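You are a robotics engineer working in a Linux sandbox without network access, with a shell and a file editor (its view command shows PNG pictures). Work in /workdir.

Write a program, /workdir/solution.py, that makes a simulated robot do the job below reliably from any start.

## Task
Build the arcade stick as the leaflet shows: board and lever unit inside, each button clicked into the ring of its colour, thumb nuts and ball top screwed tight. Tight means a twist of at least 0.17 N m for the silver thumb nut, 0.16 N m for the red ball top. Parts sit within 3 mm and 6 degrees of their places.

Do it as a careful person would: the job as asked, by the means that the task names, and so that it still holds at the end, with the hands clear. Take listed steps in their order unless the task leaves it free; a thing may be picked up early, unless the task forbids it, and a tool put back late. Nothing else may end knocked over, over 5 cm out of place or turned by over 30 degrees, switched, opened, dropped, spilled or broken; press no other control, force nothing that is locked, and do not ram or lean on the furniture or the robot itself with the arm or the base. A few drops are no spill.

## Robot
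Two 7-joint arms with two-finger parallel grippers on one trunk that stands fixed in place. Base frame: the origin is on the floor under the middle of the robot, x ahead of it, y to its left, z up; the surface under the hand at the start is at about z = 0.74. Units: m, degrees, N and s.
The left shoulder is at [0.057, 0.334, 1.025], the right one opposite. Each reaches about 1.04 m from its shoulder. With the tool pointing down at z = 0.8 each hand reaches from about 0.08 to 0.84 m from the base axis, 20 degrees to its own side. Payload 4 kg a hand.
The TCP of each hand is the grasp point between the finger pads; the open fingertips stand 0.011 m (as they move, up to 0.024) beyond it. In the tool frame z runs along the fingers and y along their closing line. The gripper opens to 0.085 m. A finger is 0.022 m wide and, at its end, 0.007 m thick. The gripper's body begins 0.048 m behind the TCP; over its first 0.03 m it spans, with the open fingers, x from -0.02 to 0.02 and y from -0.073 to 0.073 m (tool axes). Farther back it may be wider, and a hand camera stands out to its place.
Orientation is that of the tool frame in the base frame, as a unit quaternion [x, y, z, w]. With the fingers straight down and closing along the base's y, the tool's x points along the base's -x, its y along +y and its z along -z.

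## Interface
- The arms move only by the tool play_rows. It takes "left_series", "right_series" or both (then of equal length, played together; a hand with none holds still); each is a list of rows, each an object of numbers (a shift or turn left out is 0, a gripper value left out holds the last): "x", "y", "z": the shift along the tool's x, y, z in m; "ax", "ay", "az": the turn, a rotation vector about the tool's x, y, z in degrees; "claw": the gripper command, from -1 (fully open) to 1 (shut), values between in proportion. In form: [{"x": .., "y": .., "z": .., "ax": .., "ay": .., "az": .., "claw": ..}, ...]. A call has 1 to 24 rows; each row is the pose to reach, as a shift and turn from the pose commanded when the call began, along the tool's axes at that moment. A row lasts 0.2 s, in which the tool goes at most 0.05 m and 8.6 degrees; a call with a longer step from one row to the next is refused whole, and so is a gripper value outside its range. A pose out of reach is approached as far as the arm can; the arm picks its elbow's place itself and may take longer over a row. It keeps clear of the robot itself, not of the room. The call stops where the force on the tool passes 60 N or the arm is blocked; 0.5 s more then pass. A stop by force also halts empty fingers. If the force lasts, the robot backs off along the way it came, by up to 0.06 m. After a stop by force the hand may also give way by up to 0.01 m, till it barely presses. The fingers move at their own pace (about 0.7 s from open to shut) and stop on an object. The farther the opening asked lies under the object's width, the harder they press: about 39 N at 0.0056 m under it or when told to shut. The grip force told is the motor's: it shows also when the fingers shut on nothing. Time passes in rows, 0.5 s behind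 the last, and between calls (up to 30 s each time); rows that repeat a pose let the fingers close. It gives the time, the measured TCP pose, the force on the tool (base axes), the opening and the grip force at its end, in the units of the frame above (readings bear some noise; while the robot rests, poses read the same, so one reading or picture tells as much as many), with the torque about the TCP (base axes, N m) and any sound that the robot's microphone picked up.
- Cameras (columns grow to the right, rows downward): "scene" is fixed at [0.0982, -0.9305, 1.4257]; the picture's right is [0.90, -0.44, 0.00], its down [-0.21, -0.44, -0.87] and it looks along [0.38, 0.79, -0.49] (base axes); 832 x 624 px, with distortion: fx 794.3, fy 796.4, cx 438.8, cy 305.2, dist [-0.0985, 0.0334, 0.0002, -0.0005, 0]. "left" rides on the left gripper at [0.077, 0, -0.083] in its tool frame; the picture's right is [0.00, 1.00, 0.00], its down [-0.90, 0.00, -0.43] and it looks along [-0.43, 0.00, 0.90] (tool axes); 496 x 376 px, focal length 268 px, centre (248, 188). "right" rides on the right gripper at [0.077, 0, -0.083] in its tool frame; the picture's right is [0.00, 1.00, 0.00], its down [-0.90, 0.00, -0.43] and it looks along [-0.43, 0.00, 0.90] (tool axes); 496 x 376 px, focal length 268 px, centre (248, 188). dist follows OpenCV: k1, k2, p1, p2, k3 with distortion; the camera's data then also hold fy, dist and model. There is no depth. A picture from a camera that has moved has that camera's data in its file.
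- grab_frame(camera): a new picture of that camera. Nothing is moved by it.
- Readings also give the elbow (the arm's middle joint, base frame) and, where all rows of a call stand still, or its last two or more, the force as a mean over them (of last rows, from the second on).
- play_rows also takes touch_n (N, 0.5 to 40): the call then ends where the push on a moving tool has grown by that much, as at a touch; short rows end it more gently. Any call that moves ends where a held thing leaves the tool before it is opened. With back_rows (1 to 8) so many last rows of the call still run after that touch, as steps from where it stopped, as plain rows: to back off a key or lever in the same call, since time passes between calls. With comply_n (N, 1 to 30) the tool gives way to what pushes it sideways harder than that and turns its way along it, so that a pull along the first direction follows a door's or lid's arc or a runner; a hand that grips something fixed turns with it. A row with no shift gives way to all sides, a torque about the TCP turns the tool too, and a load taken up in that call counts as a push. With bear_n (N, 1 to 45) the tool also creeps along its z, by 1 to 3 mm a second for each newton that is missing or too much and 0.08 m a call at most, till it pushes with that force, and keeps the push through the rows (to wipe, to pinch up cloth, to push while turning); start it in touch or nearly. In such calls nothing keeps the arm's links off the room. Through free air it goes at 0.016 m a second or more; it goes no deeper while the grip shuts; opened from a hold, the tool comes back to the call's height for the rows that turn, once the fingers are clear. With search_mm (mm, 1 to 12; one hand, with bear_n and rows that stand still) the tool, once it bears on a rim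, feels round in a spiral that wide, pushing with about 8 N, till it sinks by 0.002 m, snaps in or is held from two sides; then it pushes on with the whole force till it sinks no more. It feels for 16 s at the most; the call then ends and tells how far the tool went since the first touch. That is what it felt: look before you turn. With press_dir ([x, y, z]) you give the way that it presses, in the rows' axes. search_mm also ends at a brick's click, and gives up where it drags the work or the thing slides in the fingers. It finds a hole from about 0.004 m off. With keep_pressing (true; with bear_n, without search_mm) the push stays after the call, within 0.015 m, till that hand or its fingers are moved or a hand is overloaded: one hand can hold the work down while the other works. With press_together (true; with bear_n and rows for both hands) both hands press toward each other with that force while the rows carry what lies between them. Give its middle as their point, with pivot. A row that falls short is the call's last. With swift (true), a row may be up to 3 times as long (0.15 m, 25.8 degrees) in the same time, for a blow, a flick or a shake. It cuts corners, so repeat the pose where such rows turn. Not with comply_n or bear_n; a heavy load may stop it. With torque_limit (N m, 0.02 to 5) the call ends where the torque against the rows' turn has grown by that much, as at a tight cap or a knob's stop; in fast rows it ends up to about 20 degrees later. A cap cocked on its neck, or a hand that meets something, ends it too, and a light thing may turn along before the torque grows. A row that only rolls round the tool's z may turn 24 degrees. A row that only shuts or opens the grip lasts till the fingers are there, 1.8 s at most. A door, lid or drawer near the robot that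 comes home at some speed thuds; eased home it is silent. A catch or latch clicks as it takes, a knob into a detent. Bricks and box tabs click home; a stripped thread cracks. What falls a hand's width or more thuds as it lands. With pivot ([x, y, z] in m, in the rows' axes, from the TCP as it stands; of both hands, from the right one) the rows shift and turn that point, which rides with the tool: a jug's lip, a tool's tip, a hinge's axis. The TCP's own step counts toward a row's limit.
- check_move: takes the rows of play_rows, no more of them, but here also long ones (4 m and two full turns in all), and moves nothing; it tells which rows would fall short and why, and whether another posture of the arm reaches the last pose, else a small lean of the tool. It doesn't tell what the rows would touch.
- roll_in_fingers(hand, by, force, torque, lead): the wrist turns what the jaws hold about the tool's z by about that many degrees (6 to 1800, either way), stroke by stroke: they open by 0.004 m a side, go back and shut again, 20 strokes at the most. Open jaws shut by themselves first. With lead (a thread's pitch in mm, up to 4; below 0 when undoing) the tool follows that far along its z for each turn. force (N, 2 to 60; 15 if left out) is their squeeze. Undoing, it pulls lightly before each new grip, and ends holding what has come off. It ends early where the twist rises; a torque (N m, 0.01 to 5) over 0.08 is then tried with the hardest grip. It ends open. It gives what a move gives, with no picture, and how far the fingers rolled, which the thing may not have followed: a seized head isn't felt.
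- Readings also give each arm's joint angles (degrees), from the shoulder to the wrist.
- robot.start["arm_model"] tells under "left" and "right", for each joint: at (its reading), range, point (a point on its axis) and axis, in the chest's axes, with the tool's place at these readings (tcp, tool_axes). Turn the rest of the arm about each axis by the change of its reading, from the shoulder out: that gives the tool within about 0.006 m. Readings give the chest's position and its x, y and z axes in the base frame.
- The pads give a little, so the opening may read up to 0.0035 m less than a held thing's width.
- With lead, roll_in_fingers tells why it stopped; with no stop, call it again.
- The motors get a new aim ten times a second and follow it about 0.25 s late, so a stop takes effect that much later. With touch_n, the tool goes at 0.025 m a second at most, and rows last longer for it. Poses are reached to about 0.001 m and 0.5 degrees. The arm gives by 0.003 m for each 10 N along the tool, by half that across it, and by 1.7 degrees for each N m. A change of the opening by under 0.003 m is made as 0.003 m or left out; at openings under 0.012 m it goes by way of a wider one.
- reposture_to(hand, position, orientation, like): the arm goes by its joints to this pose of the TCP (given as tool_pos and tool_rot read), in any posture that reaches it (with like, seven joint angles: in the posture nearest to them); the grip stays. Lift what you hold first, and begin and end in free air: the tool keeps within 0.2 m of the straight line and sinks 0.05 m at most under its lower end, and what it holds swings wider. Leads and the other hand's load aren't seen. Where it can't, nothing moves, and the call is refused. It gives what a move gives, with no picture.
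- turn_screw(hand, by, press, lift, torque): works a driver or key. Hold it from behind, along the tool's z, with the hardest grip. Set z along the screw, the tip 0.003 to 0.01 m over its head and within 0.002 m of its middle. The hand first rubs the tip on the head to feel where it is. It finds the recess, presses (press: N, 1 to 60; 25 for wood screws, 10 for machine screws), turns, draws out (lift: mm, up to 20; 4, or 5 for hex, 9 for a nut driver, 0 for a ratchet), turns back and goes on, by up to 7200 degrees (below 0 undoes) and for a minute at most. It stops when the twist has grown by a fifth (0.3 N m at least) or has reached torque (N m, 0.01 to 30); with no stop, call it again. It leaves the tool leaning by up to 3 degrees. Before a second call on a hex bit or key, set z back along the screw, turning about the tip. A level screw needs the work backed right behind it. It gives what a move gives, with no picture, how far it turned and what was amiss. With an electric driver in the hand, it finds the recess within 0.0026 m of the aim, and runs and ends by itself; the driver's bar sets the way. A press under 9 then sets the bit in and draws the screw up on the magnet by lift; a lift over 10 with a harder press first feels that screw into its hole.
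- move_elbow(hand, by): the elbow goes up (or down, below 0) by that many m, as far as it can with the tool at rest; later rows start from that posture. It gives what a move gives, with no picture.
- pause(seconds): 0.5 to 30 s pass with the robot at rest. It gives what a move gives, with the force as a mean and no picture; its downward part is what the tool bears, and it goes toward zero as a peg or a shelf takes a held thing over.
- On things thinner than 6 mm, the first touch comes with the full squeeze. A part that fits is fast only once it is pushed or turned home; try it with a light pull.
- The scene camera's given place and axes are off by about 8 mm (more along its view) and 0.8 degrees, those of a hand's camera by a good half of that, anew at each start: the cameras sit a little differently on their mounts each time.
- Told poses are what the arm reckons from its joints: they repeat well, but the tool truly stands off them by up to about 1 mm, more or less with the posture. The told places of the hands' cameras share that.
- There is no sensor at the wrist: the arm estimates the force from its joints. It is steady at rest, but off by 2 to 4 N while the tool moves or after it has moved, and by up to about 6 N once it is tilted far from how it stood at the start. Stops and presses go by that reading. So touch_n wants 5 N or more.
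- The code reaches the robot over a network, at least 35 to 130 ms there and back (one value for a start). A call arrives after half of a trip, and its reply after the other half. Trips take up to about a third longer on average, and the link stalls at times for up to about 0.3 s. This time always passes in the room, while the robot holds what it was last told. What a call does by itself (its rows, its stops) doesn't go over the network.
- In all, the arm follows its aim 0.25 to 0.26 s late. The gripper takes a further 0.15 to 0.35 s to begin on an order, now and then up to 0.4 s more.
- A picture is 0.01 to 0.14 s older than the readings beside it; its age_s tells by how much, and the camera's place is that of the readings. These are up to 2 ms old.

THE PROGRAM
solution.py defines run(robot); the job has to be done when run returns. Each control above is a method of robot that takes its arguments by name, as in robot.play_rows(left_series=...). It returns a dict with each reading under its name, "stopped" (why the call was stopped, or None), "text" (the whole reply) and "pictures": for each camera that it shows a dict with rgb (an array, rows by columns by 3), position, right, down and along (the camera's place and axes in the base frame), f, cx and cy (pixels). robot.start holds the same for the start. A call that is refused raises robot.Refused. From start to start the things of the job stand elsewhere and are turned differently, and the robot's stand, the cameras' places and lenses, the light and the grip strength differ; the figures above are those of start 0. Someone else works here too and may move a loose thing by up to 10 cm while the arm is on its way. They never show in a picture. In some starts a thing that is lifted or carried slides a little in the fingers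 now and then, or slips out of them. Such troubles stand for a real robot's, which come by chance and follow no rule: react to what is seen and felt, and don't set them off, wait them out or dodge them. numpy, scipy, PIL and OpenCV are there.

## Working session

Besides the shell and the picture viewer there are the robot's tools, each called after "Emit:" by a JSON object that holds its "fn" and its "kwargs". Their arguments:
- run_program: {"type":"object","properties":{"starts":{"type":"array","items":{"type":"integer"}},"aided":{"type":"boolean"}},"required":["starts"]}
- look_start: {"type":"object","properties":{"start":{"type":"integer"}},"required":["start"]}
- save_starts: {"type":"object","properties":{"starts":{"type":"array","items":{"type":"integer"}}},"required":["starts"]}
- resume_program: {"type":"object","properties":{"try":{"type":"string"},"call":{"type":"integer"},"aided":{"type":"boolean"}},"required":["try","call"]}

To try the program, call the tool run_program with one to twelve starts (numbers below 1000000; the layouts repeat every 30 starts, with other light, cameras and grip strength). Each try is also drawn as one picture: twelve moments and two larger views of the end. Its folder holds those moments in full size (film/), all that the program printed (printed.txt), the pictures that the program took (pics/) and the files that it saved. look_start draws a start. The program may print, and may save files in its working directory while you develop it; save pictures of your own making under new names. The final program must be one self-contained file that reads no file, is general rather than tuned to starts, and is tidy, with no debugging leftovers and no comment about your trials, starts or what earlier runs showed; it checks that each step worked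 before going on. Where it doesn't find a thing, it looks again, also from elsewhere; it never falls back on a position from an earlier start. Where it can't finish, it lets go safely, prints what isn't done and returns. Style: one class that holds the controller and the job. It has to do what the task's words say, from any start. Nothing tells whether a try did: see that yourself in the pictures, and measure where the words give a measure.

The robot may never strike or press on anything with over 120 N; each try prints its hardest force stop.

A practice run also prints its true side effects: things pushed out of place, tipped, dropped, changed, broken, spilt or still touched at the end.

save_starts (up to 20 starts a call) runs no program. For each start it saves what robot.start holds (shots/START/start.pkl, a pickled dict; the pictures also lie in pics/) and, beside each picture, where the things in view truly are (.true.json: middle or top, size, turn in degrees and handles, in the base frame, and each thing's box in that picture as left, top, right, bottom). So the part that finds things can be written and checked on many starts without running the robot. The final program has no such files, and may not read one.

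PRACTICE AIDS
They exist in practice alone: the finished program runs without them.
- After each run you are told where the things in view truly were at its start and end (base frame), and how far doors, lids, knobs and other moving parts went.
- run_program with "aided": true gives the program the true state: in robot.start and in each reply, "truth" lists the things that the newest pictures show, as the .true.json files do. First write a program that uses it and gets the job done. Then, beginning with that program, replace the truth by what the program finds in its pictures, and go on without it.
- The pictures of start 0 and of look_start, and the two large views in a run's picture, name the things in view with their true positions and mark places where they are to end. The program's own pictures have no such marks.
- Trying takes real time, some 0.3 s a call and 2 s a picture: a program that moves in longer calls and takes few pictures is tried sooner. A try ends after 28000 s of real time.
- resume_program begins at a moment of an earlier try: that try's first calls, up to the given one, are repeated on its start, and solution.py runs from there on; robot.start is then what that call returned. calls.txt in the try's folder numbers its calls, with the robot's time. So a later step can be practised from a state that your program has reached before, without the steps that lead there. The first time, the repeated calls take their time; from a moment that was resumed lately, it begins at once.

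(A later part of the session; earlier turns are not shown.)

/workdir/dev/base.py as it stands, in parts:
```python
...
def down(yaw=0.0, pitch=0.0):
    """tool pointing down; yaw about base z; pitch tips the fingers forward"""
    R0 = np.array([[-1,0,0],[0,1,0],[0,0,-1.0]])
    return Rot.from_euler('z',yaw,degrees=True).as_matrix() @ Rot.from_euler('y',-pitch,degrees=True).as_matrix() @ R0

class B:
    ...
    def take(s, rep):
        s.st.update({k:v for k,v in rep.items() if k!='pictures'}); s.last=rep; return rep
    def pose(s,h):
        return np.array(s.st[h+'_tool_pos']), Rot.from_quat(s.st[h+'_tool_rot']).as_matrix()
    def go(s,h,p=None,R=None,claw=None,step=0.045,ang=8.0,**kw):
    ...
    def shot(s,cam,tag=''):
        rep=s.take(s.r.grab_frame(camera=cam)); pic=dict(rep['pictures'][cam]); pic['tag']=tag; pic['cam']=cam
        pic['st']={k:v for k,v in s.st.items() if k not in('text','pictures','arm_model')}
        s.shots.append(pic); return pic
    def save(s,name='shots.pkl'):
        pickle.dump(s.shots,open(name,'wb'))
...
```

```bash
cd /workdir; ls -R runs/004_start0; cat runs/004_start0/calls.txt | cut -c1-200 | head -40; head -c 600 runs/004_start0/printed.txt; cat > dev/view.py <<'EOF'
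import sys,pickle,cv2,numpy as np
def sheet(ims,cols,scale,out):
    ims=[cv2.resize(i,None,fx=scale,fy=scale,interpolation=cv2.INTER_CUBIC if scale>1 else cv2.INTER_AREA) for i in ims]
    h=max(i.shape[0] for i in ims); w=max(i.shape[1] for i in ims)
    ims=[cv2.copyMakeBorder(i,0,h-i.shape[0],0,w-i.shape[1],cv2.BORDER_CONSTANT) for i in ims]
    while len(ims)%cols: ims.append(ims[0]*0)
    cv2.imwrite(out,np.vstack([np.hstack(ims[r:r+cols]) for r in range(0,len(ims),cols)]))
if __name__=='__main__':
    S=pickle.load(open(sys.argv[1]+'/shots.pkl','rb'))
    idx=eval(sys.argv[2]) if sys.argv[2]!='all' else range(len(S))
    ims=[]
    for i in idx:
        im=np.ascontiguousarray(S[i]['rgb'][...,::-1]); 
        if im.shape[1]>500 and len(idx)>2: im=cv2.resize(im,(496,376),interpolation=cv2.INTER_AREA)
        cv2.putText(im,f"{i} {S[i]['tag']}",(3,12),0,.4,(255,0,255),1); ims.append(im)
    sheet(ims,int(sys.argv[3]),float(sys.argv[4]),sys.argv[5] if len(sys.argv)>5 else '/workdir/v/a.png')
EOF
python3 dev/view.py runs/004_start0 "[3,4,5,6,7]" 2 2 v/a.png;  python3 dev/view.py runs/004_start0 "[0,1,2,8]" 2 2 v/b.png; python3 dev/view.py runs/004_start0 "[9,10,11,12,13]" 2 2 v/c.png
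```

```text
runs/004_start0:
calls.txt
film
film.png
pics
printed.txt
shots.pkl
solution.py

runs/004_start0/film:
00_0s.png
01_5s.png
02_5s.png
03_11s.png
04_11s.png
05_17s.png
06_17s.png
07_22s.png
08_22s.png
09_27s.png
10_27s.png
11_32s.png

runs/004_start0/pics:
000_left.json
000_left.png
000_right.json
000_right.png
000_scene.json
000_scene.png
002_left.json
002_left.png
004_left.json
004_left.png
007_left.json
007_left.png
009_left.json
009_left.png
011_left.json
011_left.png
013_left.json
013_left.png
016_left.json
016_left.png
018_left.json
018_left.png
022_left.json
022_left.png
026_left.json
026_left.png
028_left.json
028_left.png
031_right.json
031_right.png
033_right.json
033_right.png
035_right.json
035_right.png
1 2.6 s play_rows
2 2.7 s grab_frame
3 4.0 s play_rows
4 4.1 s grab_frame
5 5.4 s play_rows
6 5.5 s grab_frame
7 7.4 s play_rows
8 7.5 s grab_frame
9 8.6 s play_rows
10 8.8 s grab_frame
11 10.1 s play_rows
12 10.2 s grab_frame
13 11.4 s play_rows
14 11.6 s grab_frame
15 13.9 s play_rows
16 14.0 s grab_frame
17 16.7 s play_rows
18 18.1 s play_rows
19 18.2 s grab_frame
20 20.3 s play_rows
21 22.1 s play_rows
22 22.3 s grab_frame
23 24.7 s play_rows
24 24.9 s grab_frame
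25 27.4 s play_rows
26 27.5 s grab_frame
27 29.1 s play_rows
28 29.3 s grab_frame
29 31.6 s play_rows
30 31.7 s grab_frame
/workdir/runs/004_start0 ['.link', 'solution.py', 'printed.txt', 'pics'] True
[{'name': 'arcade stick case', 'centre': [0.662, 0.246, 0.774], 'size': [0.28, 0.19, 0.068], 'yaw': -95.0, 'tilt': 0, 'foot_top_z': [0.74, 0.808]}, {'name': 'encoder board', 'centre': [0.542, 0.486, 0.745], 'size': [0.096, 0.045, 0.011], 'yaw': 58.0, 'tilt': 0, 'foot_top_z': [0.74, 0.751]}, {'name': 'lever unit', 'centre': [0.551, 0.667, 0.78], 'size': [0.054, 0.084, 0.08], 'yaw': -63.0, 'tilt': 0, 'foot_top_z': [0.74, 0.82]}, {'name': 'top panel', 'centre': [0.732, 0.568, 0.764], 'size': [0.28, 0.19, 0.005], 'yaw': 
```

View /workdir/v/a.png

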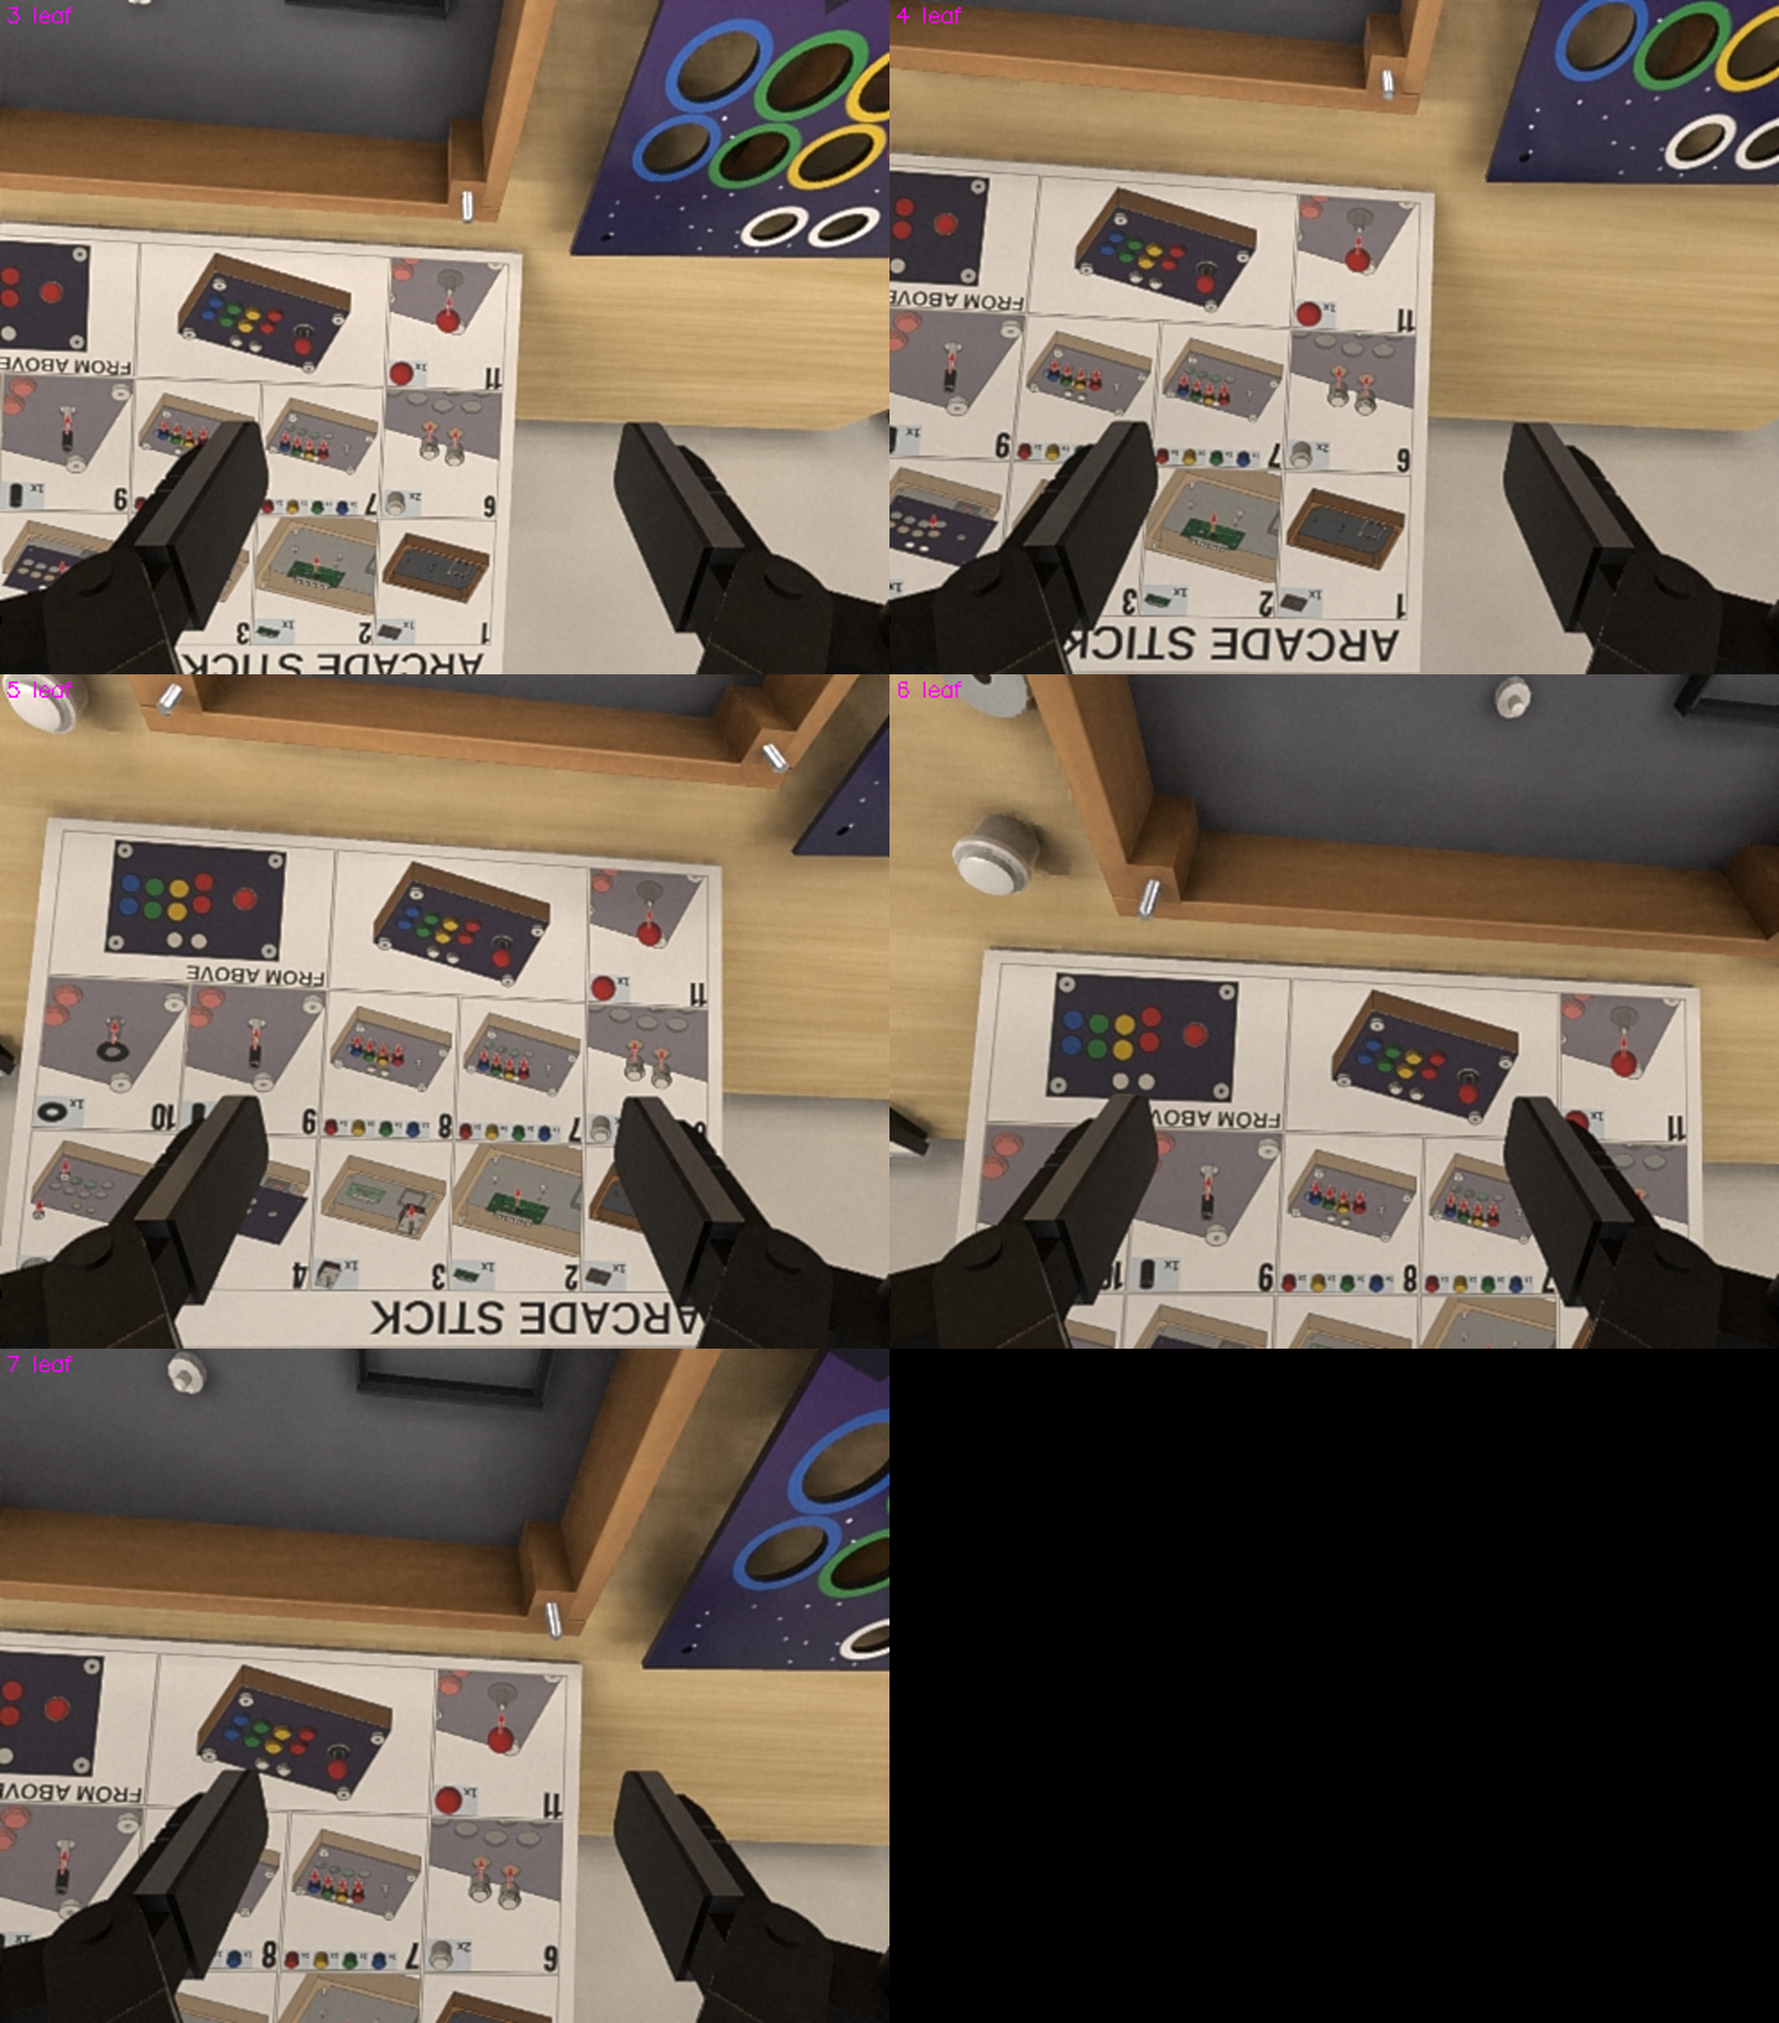

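View /workdir/v/b.png

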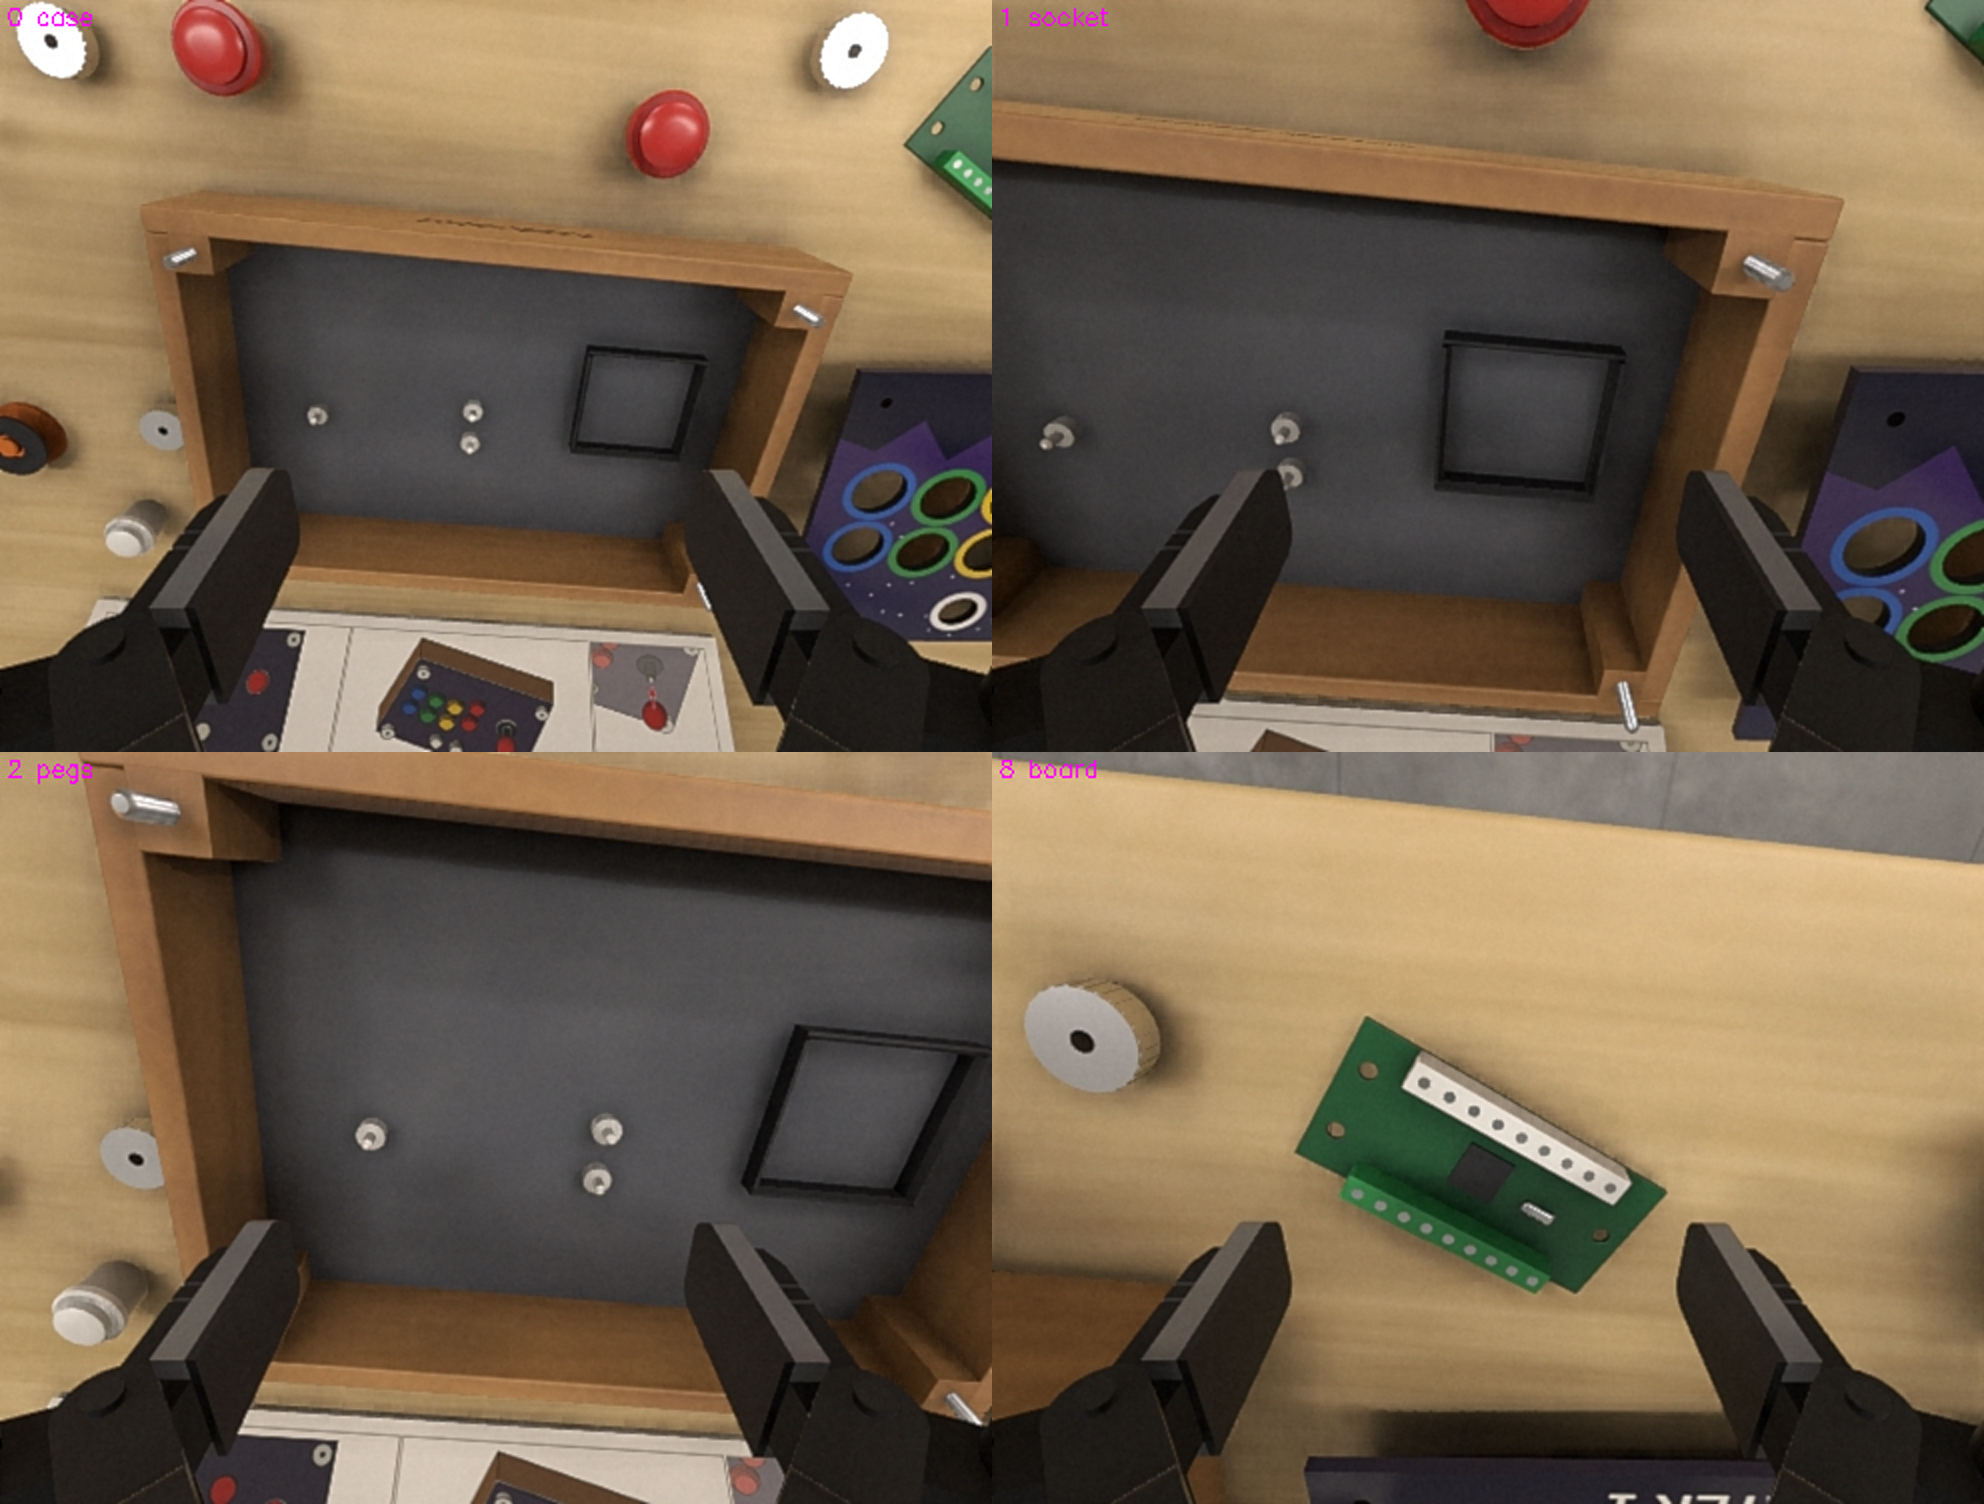

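View /workdir/v/c.png

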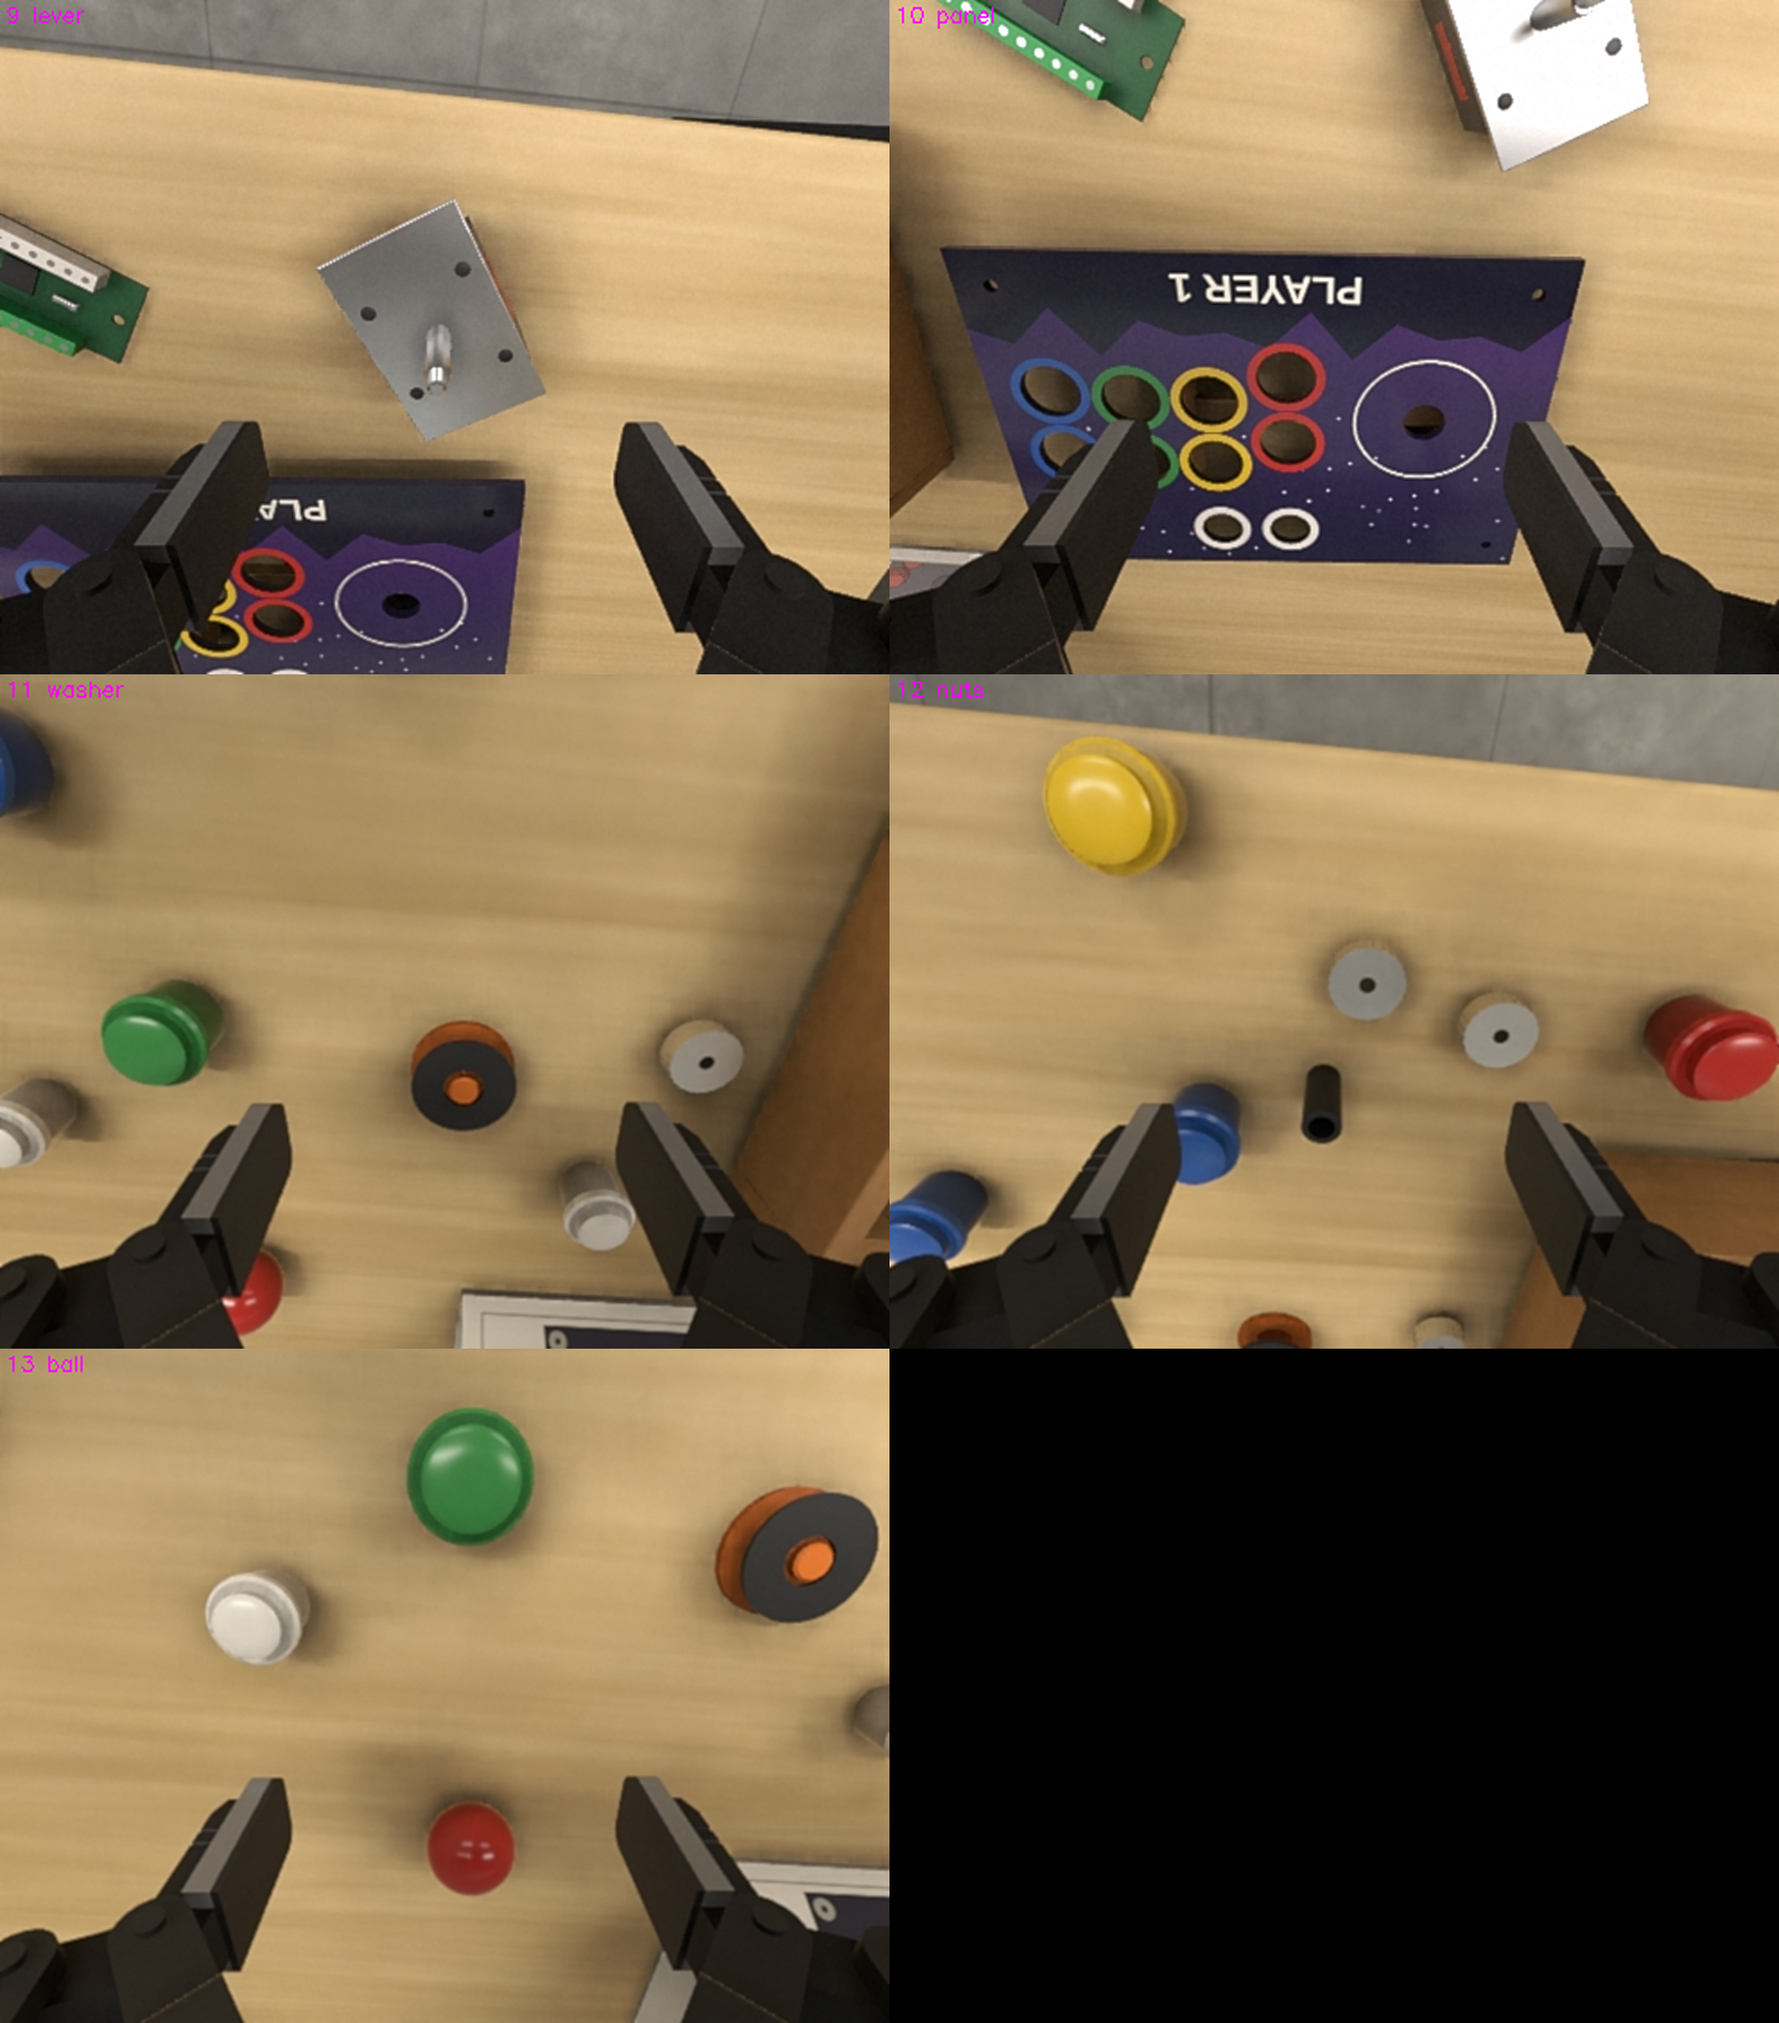

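```bash
cd /workdir
cat >> dev/base.py <<'EOF'
    def goy(s,h,p,yaw,pitch=0,claw=None):
        """yaw in steps so that the turn keeps its direction"""
        y0=getattr(s,'yaw',{}).get(h,0); s.yaw=getattr(s,'yaw',{})
        p0=s.pose(h)[0]; p=np.array(p,float)
        n=int(abs(yaw-y0)//150)+1
        for i in range(1,n+1):
            rep=s.go(h,p0+(p-p0)*i/n,down(y0+(yaw-y0)*i/n,pitch),claw)
        s.yaw[h]=yaw
        return rep
EOF
cat > dev/e2.py <<'EOF'
def run(robot):
    b=B(robot)
    def look(h,T,yaw,dist,tag,pitch=0):
        R=down(yaw,pitch); cam=np.array([0.077,0,-0.083]); al=np.array([-0.33,0,0.94])
        p=np.array(T)-R@(cam+al*dist)
        b.goy(h,p,yaw,pitch); b.take(robot.pause(seconds=0.5)); b.shot(h,tag)
        print(tag,yaw,np.round(p,3),np.round(b.pose(h)[0]-p,4),b.st[h+'_joint angles'],b.st[h+'_force'])
    def up(h,z=0.93):
        p=b.pose(h)[0]; p[2]=z; b.go(h,p)
    b.goy('right',[0.4,-0.35,1.0],0)
    for yaw,d in [(0,.25),(0,.18),(45,.2),(90,.25),(90,.18),(270,.2),(315,.2)]:
        if yaw==270: b.goy('left',[0.6,0.5,0.93],270)
        look('left',[0.72,0.56,0.767],yaw,d,'panel')
    for yaw,d in [(315,.25),(270,.25),(270,.2),(90,.25),(90,.2),(45,.22),(0,.22),(0,.3)]:
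        if yaw==90 and d==.25: b.goy('left',[0.55,0.25,0.93],90)
        look('left',[0.66,0.246,0.76],yaw,d,'case')
    up('left')
    for yaw,d in [(0,.17),(60,.17),(148,.17),(238,.17),(328,.17)]:
        look('left',[0.542,0.486,0.76],yaw,d,'board')
    up('left')
    for yaw,d,pt in [(297,.17,0),(207,.17,0),(117,.17,0),(27,.17,0),(27,.17,25)]:
        look('left',[0.551,0.667,0.79],yaw,d,'lever',pt)
    up('left')
    for yaw,d,pt in [(0,.15,0),(90,.15,0),(0,.15,35)]:
        look('left',[0.5,0.14,0.76],yaw,d,'button',pt)
    for yaw,d,pt in [(0,.15,35),(0,.15,0),(90,.15,0)]:
        look('left',[0.5,0.04,0.76],yaw,d,'nut',pt)
    b.goy('left',[0.5,0.35,0.95],0)
    b.goy('left',[0.8,0.30,0.92],0,32); b.shot('left','leaf')
    b.goy('left',[0.83,0.30,0.97],0,32); b.shot('left','leaf')
    b.goy('left',[0.5,0.35,0.95],0)
    for yaw,d,pt in [(0,.16,30),(0,.16,45),(45,.16,45)]:
        look('right',[0.76,-0.12,0.76],yaw,d,'ball',pt)
    for yaw,d,pt in [(45,.16,45),(0,.16,45),(0,.16,10)]:
        look('right',[0.688,-0.03,0.76],yaw,d,'washer',pt)
    b.save()
EOF
cat dev/base.py dev/e2.py > solution.py
```

```text
(no output)
```

Emit:
{"fn": "run_program", "kwargs": {"starts": [0]}}

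```text
start 0: the program ran to its end; ended at 159 s after 125 calls; force stops 0; side effects: none; picture: runs/005_start0/film.png
truly, at the start (base frame, m): arcade stick case middle [0.662, 0.246, 0.774], turned -95.0 degrees; encoder board middle [0.542, 0.486, 0.745], turned 58.0 degrees; lever unit middle [0.551, 0.667, 0.78], turned -63.0 degrees; top panel middle [0.732, 0.568, 0.764], turned -90.0 degrees; shaft cover middle [0.524, 0.012, 0.754], turned -73.0 degrees; dust washer middle [0.688, -0.016, 0.754], turned -90.0 degrees; silver thumb nut middle [0.501, 0.394, 0.746], turned 180.0 degrees; silver thumb nut middle [0.498, 0.074, 0.746], turned 87.0 degrees; silver thumb nut middle [0.479, 0.028, 0.746], turned -56.0 degrees; silver thumb nut middle [0.679, 0.07, 0.746], turned 117.0 degrees; red arcade button middle [0.532, 0.321, 0.755], turned 169.0 degrees; yellow arcade button middle [0.426, -0.041, 0.755], turned 93.0 degrees; green arcade button middle [0.636, -0.278, 0.755], turned -26.0 degrees; blue arcade button middle [0.538, -0.034, 0.755], turned 177.0 degrees; red arcade button middle [0.501, 0.143, 0.755], turned 158.0 degrees; yellow arcade button middle [0.491, -0.264, 0.755], turned 13.0 degrees
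truly, at the end (base frame, m): arcade stick case middle [0.662, 0.246, 0.774], turned -95.0 degrees; encoder board middle [0.542, 0.486, 0.745], turned 58.0 degrees; top panel middle [0.732, 0.568, 0.764], turned -90.0 degrees; shaft cover middle [0.524, 0.012, 0.754], turned -73.0 degrees; dust washer middle [0.688, -0.016, 0.754], turned -90.0 degrees; silver thumb nut middle [0.501, 0.394, 0.746], turned 180.0 degrees; silver thumb nut middle [0.498, 0.074, 0.746], turned 87.0 degrees; silver thumb nut middle [0.479, 0.028, 0.746], turned -56.0 degrees; silver thumb nut middle [0.679, 0.07, 0.746], turned 117.0 degrees; red arcade button middle [0.532, 0.321, 0.755], turned 169.0 degrees; yellow arcade button middle [0.426, -0.041, 0.755], turned 93.0 degrees; green arcade button middle [0.636, -0.278, 0.755], turned -26.0 degrees; blue arcade button middle [0.538, -0.034, 0.755], turned 177.0 degrees; red arcade button middle [0.501, 0.143, 0.755], turned 158.0 degrees; yellow arcade button middle [0.491, -0.264, 0.755], turned 13.0 degrees; green arcade button middle [0.665, -0.117, 0.755], turned 12.0 degrees
93.0, 146.7] [2.1, 0.9, 0.6]
board 60 [0.552 0.504 0.837] [-0.0001  0.     -0.0002] [-54.8, 73.6, -86.9, 85.8, 73.4, 88.3, 89.7] [0.7, 2.1, 0.1]
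board 148 [0.524 0.497 0.837] [-0.0003  0.      0.0003] [-57.0, 64.9, -77.3, 92.3, 64.7, 77.4, 1.9] [1.1, 2.0, -1.4]
board 238 [0.531 0.468 0.837] [-0.001   0.     -0.0002] [-49.9, 54.3, -61.3, 93.3, 51.9, 64.8, -83.2] [-0.2, 0.2, 0.2]
board 328 [0.56  0.475 0.837] [0.0001 0.0005 0.    ] [-39.2, 48.2, -40.8, 86.9, 35.1, 58.2, -158.8] [-0.4, -0.3, -1.3]
lever 297 [0.56  0.648 0.867] [ 0.0001 -0.0006 -0.0001] [-53.1, 56.1, -47.7, 66.5, 39.8, 73.4, -109.3] [0.7, 0.1, -0.4]
lever 207 [0.532 0.658 0.867] [ 0.0005 -0.0005  0.0003] [-62.2, 61.5, -65.9, 71.4, 54.8, 79.2, -26.4] [0.5, 1.7, -0.3]
lever 117 [0.542 0.686 0.867] [-0.0005  0.0005  0.    ] [-63.4, 69.4, -78.0, 64.9, 66.2, 88.4, 63.6] [-0.6, 0.7, 0.5]
lever 27 [0.57  0.676 0.867] [-0.0006  0.0004 -0.0006] [-59.3, 74.2, -85.9, 59.7, 74.1, 94.4, 152.9] [2.9, 1.3, -0.5]
lever 27 [0.539 0.661 0.868] [-0.0003  0.0002 -0.    ] [-77.7, 71.3, -89.2, 100.6, 91.8, 70.4, 126.6] [1.8, 1.1, -0.6]
button 0 [0.528 0.14  0.818] [-0.0021  0.0002  0.0019] [-15.0, 71.7, -82.9, 91.4, 71.8, 82.4, 106.1] [-0.5, 0.1, -1.0]
button 90 [0.5   0.168 0.818] [ 0.0007  0.0004 -0.0005] [-17.4, 61.5, -71.4, 98.2, 62.7, 69.9, 18.8] [0.1, 1.4, -0.4]
button 0 [0.489 0.14  0.823] [-0.001  -0.0005  0.0003] [-5.7, 55.8, -66.1, 129.6, 108.6, 69.8, 51.4] [3.0, 0.8, -1.6]
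nut 0 [0.489 0.04  0.823] [ 0.0007  0.0003 -0.0005] [8.8, 58.9, -64.9, 116.8, 102.5, 73.8, 53.4] [-0.1, -0.1, -0.8]
nut 0 [0.528 0.04  0.818] [ 0.0001 -0.0008  0.0003] [0.2, 68.9, -74.1, 80.1, 66.0, 79.2, 105.2] [0.5, 0.1, 0.1]
nut 90 [0.5   0.068 0.818] [-0.0003  0.0005  0.0004] [-1.3, 58.7, -61.7, 89.3, 55.0, 66.4, 17.5] [0.7, 0.6, -1.0]
ball 0 [ 0.747 -0.12   0.83 ] [ 0.0005 -0.0009 -0.0011] [13.4, 52.0, -15.3, 76.9, 46.6, 31.0, 123.5] [0.6, -0.3, -0.5]
ball 0 [ 0.729 -0.12   0.825] [0.0001 0.     0.    ] [47.5, 53.8, 37.4, 97.1, 49.7, -8.2, 94.3] [1.9, -0.2, 1.7]
ball 45 [ 0.738 -0.142  0.825] [-0.0005 -0.0002  0.0003] [26.1, 56.2, 38.7, 91.1, 77.6, -52.6, 114.2] [1.8, -0.3, 1.2]
washer 45 [ 0.666 -0.052  0.825] [-0.0003  0.     -0.0004] [38.6, 51.7, 37.1, 103.3, 66.9, -45.9, 120.8] [1.3, 1.0, 1.4]
washer 0 [ 0.657 -0.03   0.825] [ 0.0002 -0.0004  0.0003] [62.8, 53.5, 40.1, 100.3, 31.3, -1.5, 102.4] [0.3, 1.3, -0.2]
washer 0 [ 0.7   -0.03   0.831] [0.0001 0.0003 0.0005] [23.2, 59.7, -10.4, 50.1, 15.4, 62.2, 145.9] [2.3, 0.7, -1.5]
```

```bash
cd /workdir; python3 - <<'EOF'
import pickle,cv2,numpy as np,sys
sys.path.insert(0,'dev'); from view import sheet
S=pickle.load(open('runs/005_start0/shots.pkl','rb'))
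print([(i,s['tag']) for i,s in enumerate(S)])
ims=[S[i]['rgb'][120:280,168:328,::-1] for i in [27,28,34,35,36,37]]
ims.append(cv2.resize(S[24]['rgb'][90:330,128:368,::-1],(160,160),interpolation=cv2.INTER_AREA))
ims.append(S[25]['rgb'][120:280,168:328,::-1])
sheet([i[::-1,::-1] for i in ims],4,3,'v/a.png')
sheet([S[i]['rgb'][::-1,::-1,::-1][60:] for i in [31,32]],2,2,'v/b.png')
EOF
```

```text
[(0, 'panel'), (1, 'panel'), (2, 'panel'), (3, 'panel'), (4, 'panel'), (5, 'panel'), (6, 'panel'), (7, 'case'), (8, 'case'), (9, 'case'), (10, 'case'), (11, 'case'), (12, 'case'), (13, 'case'), (14, 'case'), (15, 'board'), (16, 'board'), (17, 'board'), (18, 'board'), (19, 'board'), (20, 'lever'), (21, 'lever'), (22, 'lever'), (23, 'lever'), (24, 'lever'), (25, 'button'), (26, 'button'), (27, 'button'), (28, 'nut'), (29, 'nut'), (30, 'nut'), (31, 'leaf'), (32, 'leaf'), (33, 'ball'), (34, 'ball'), (35, 'ball'), (36, 'washer'), (37, 'washer'), (38, 'washer')]
```

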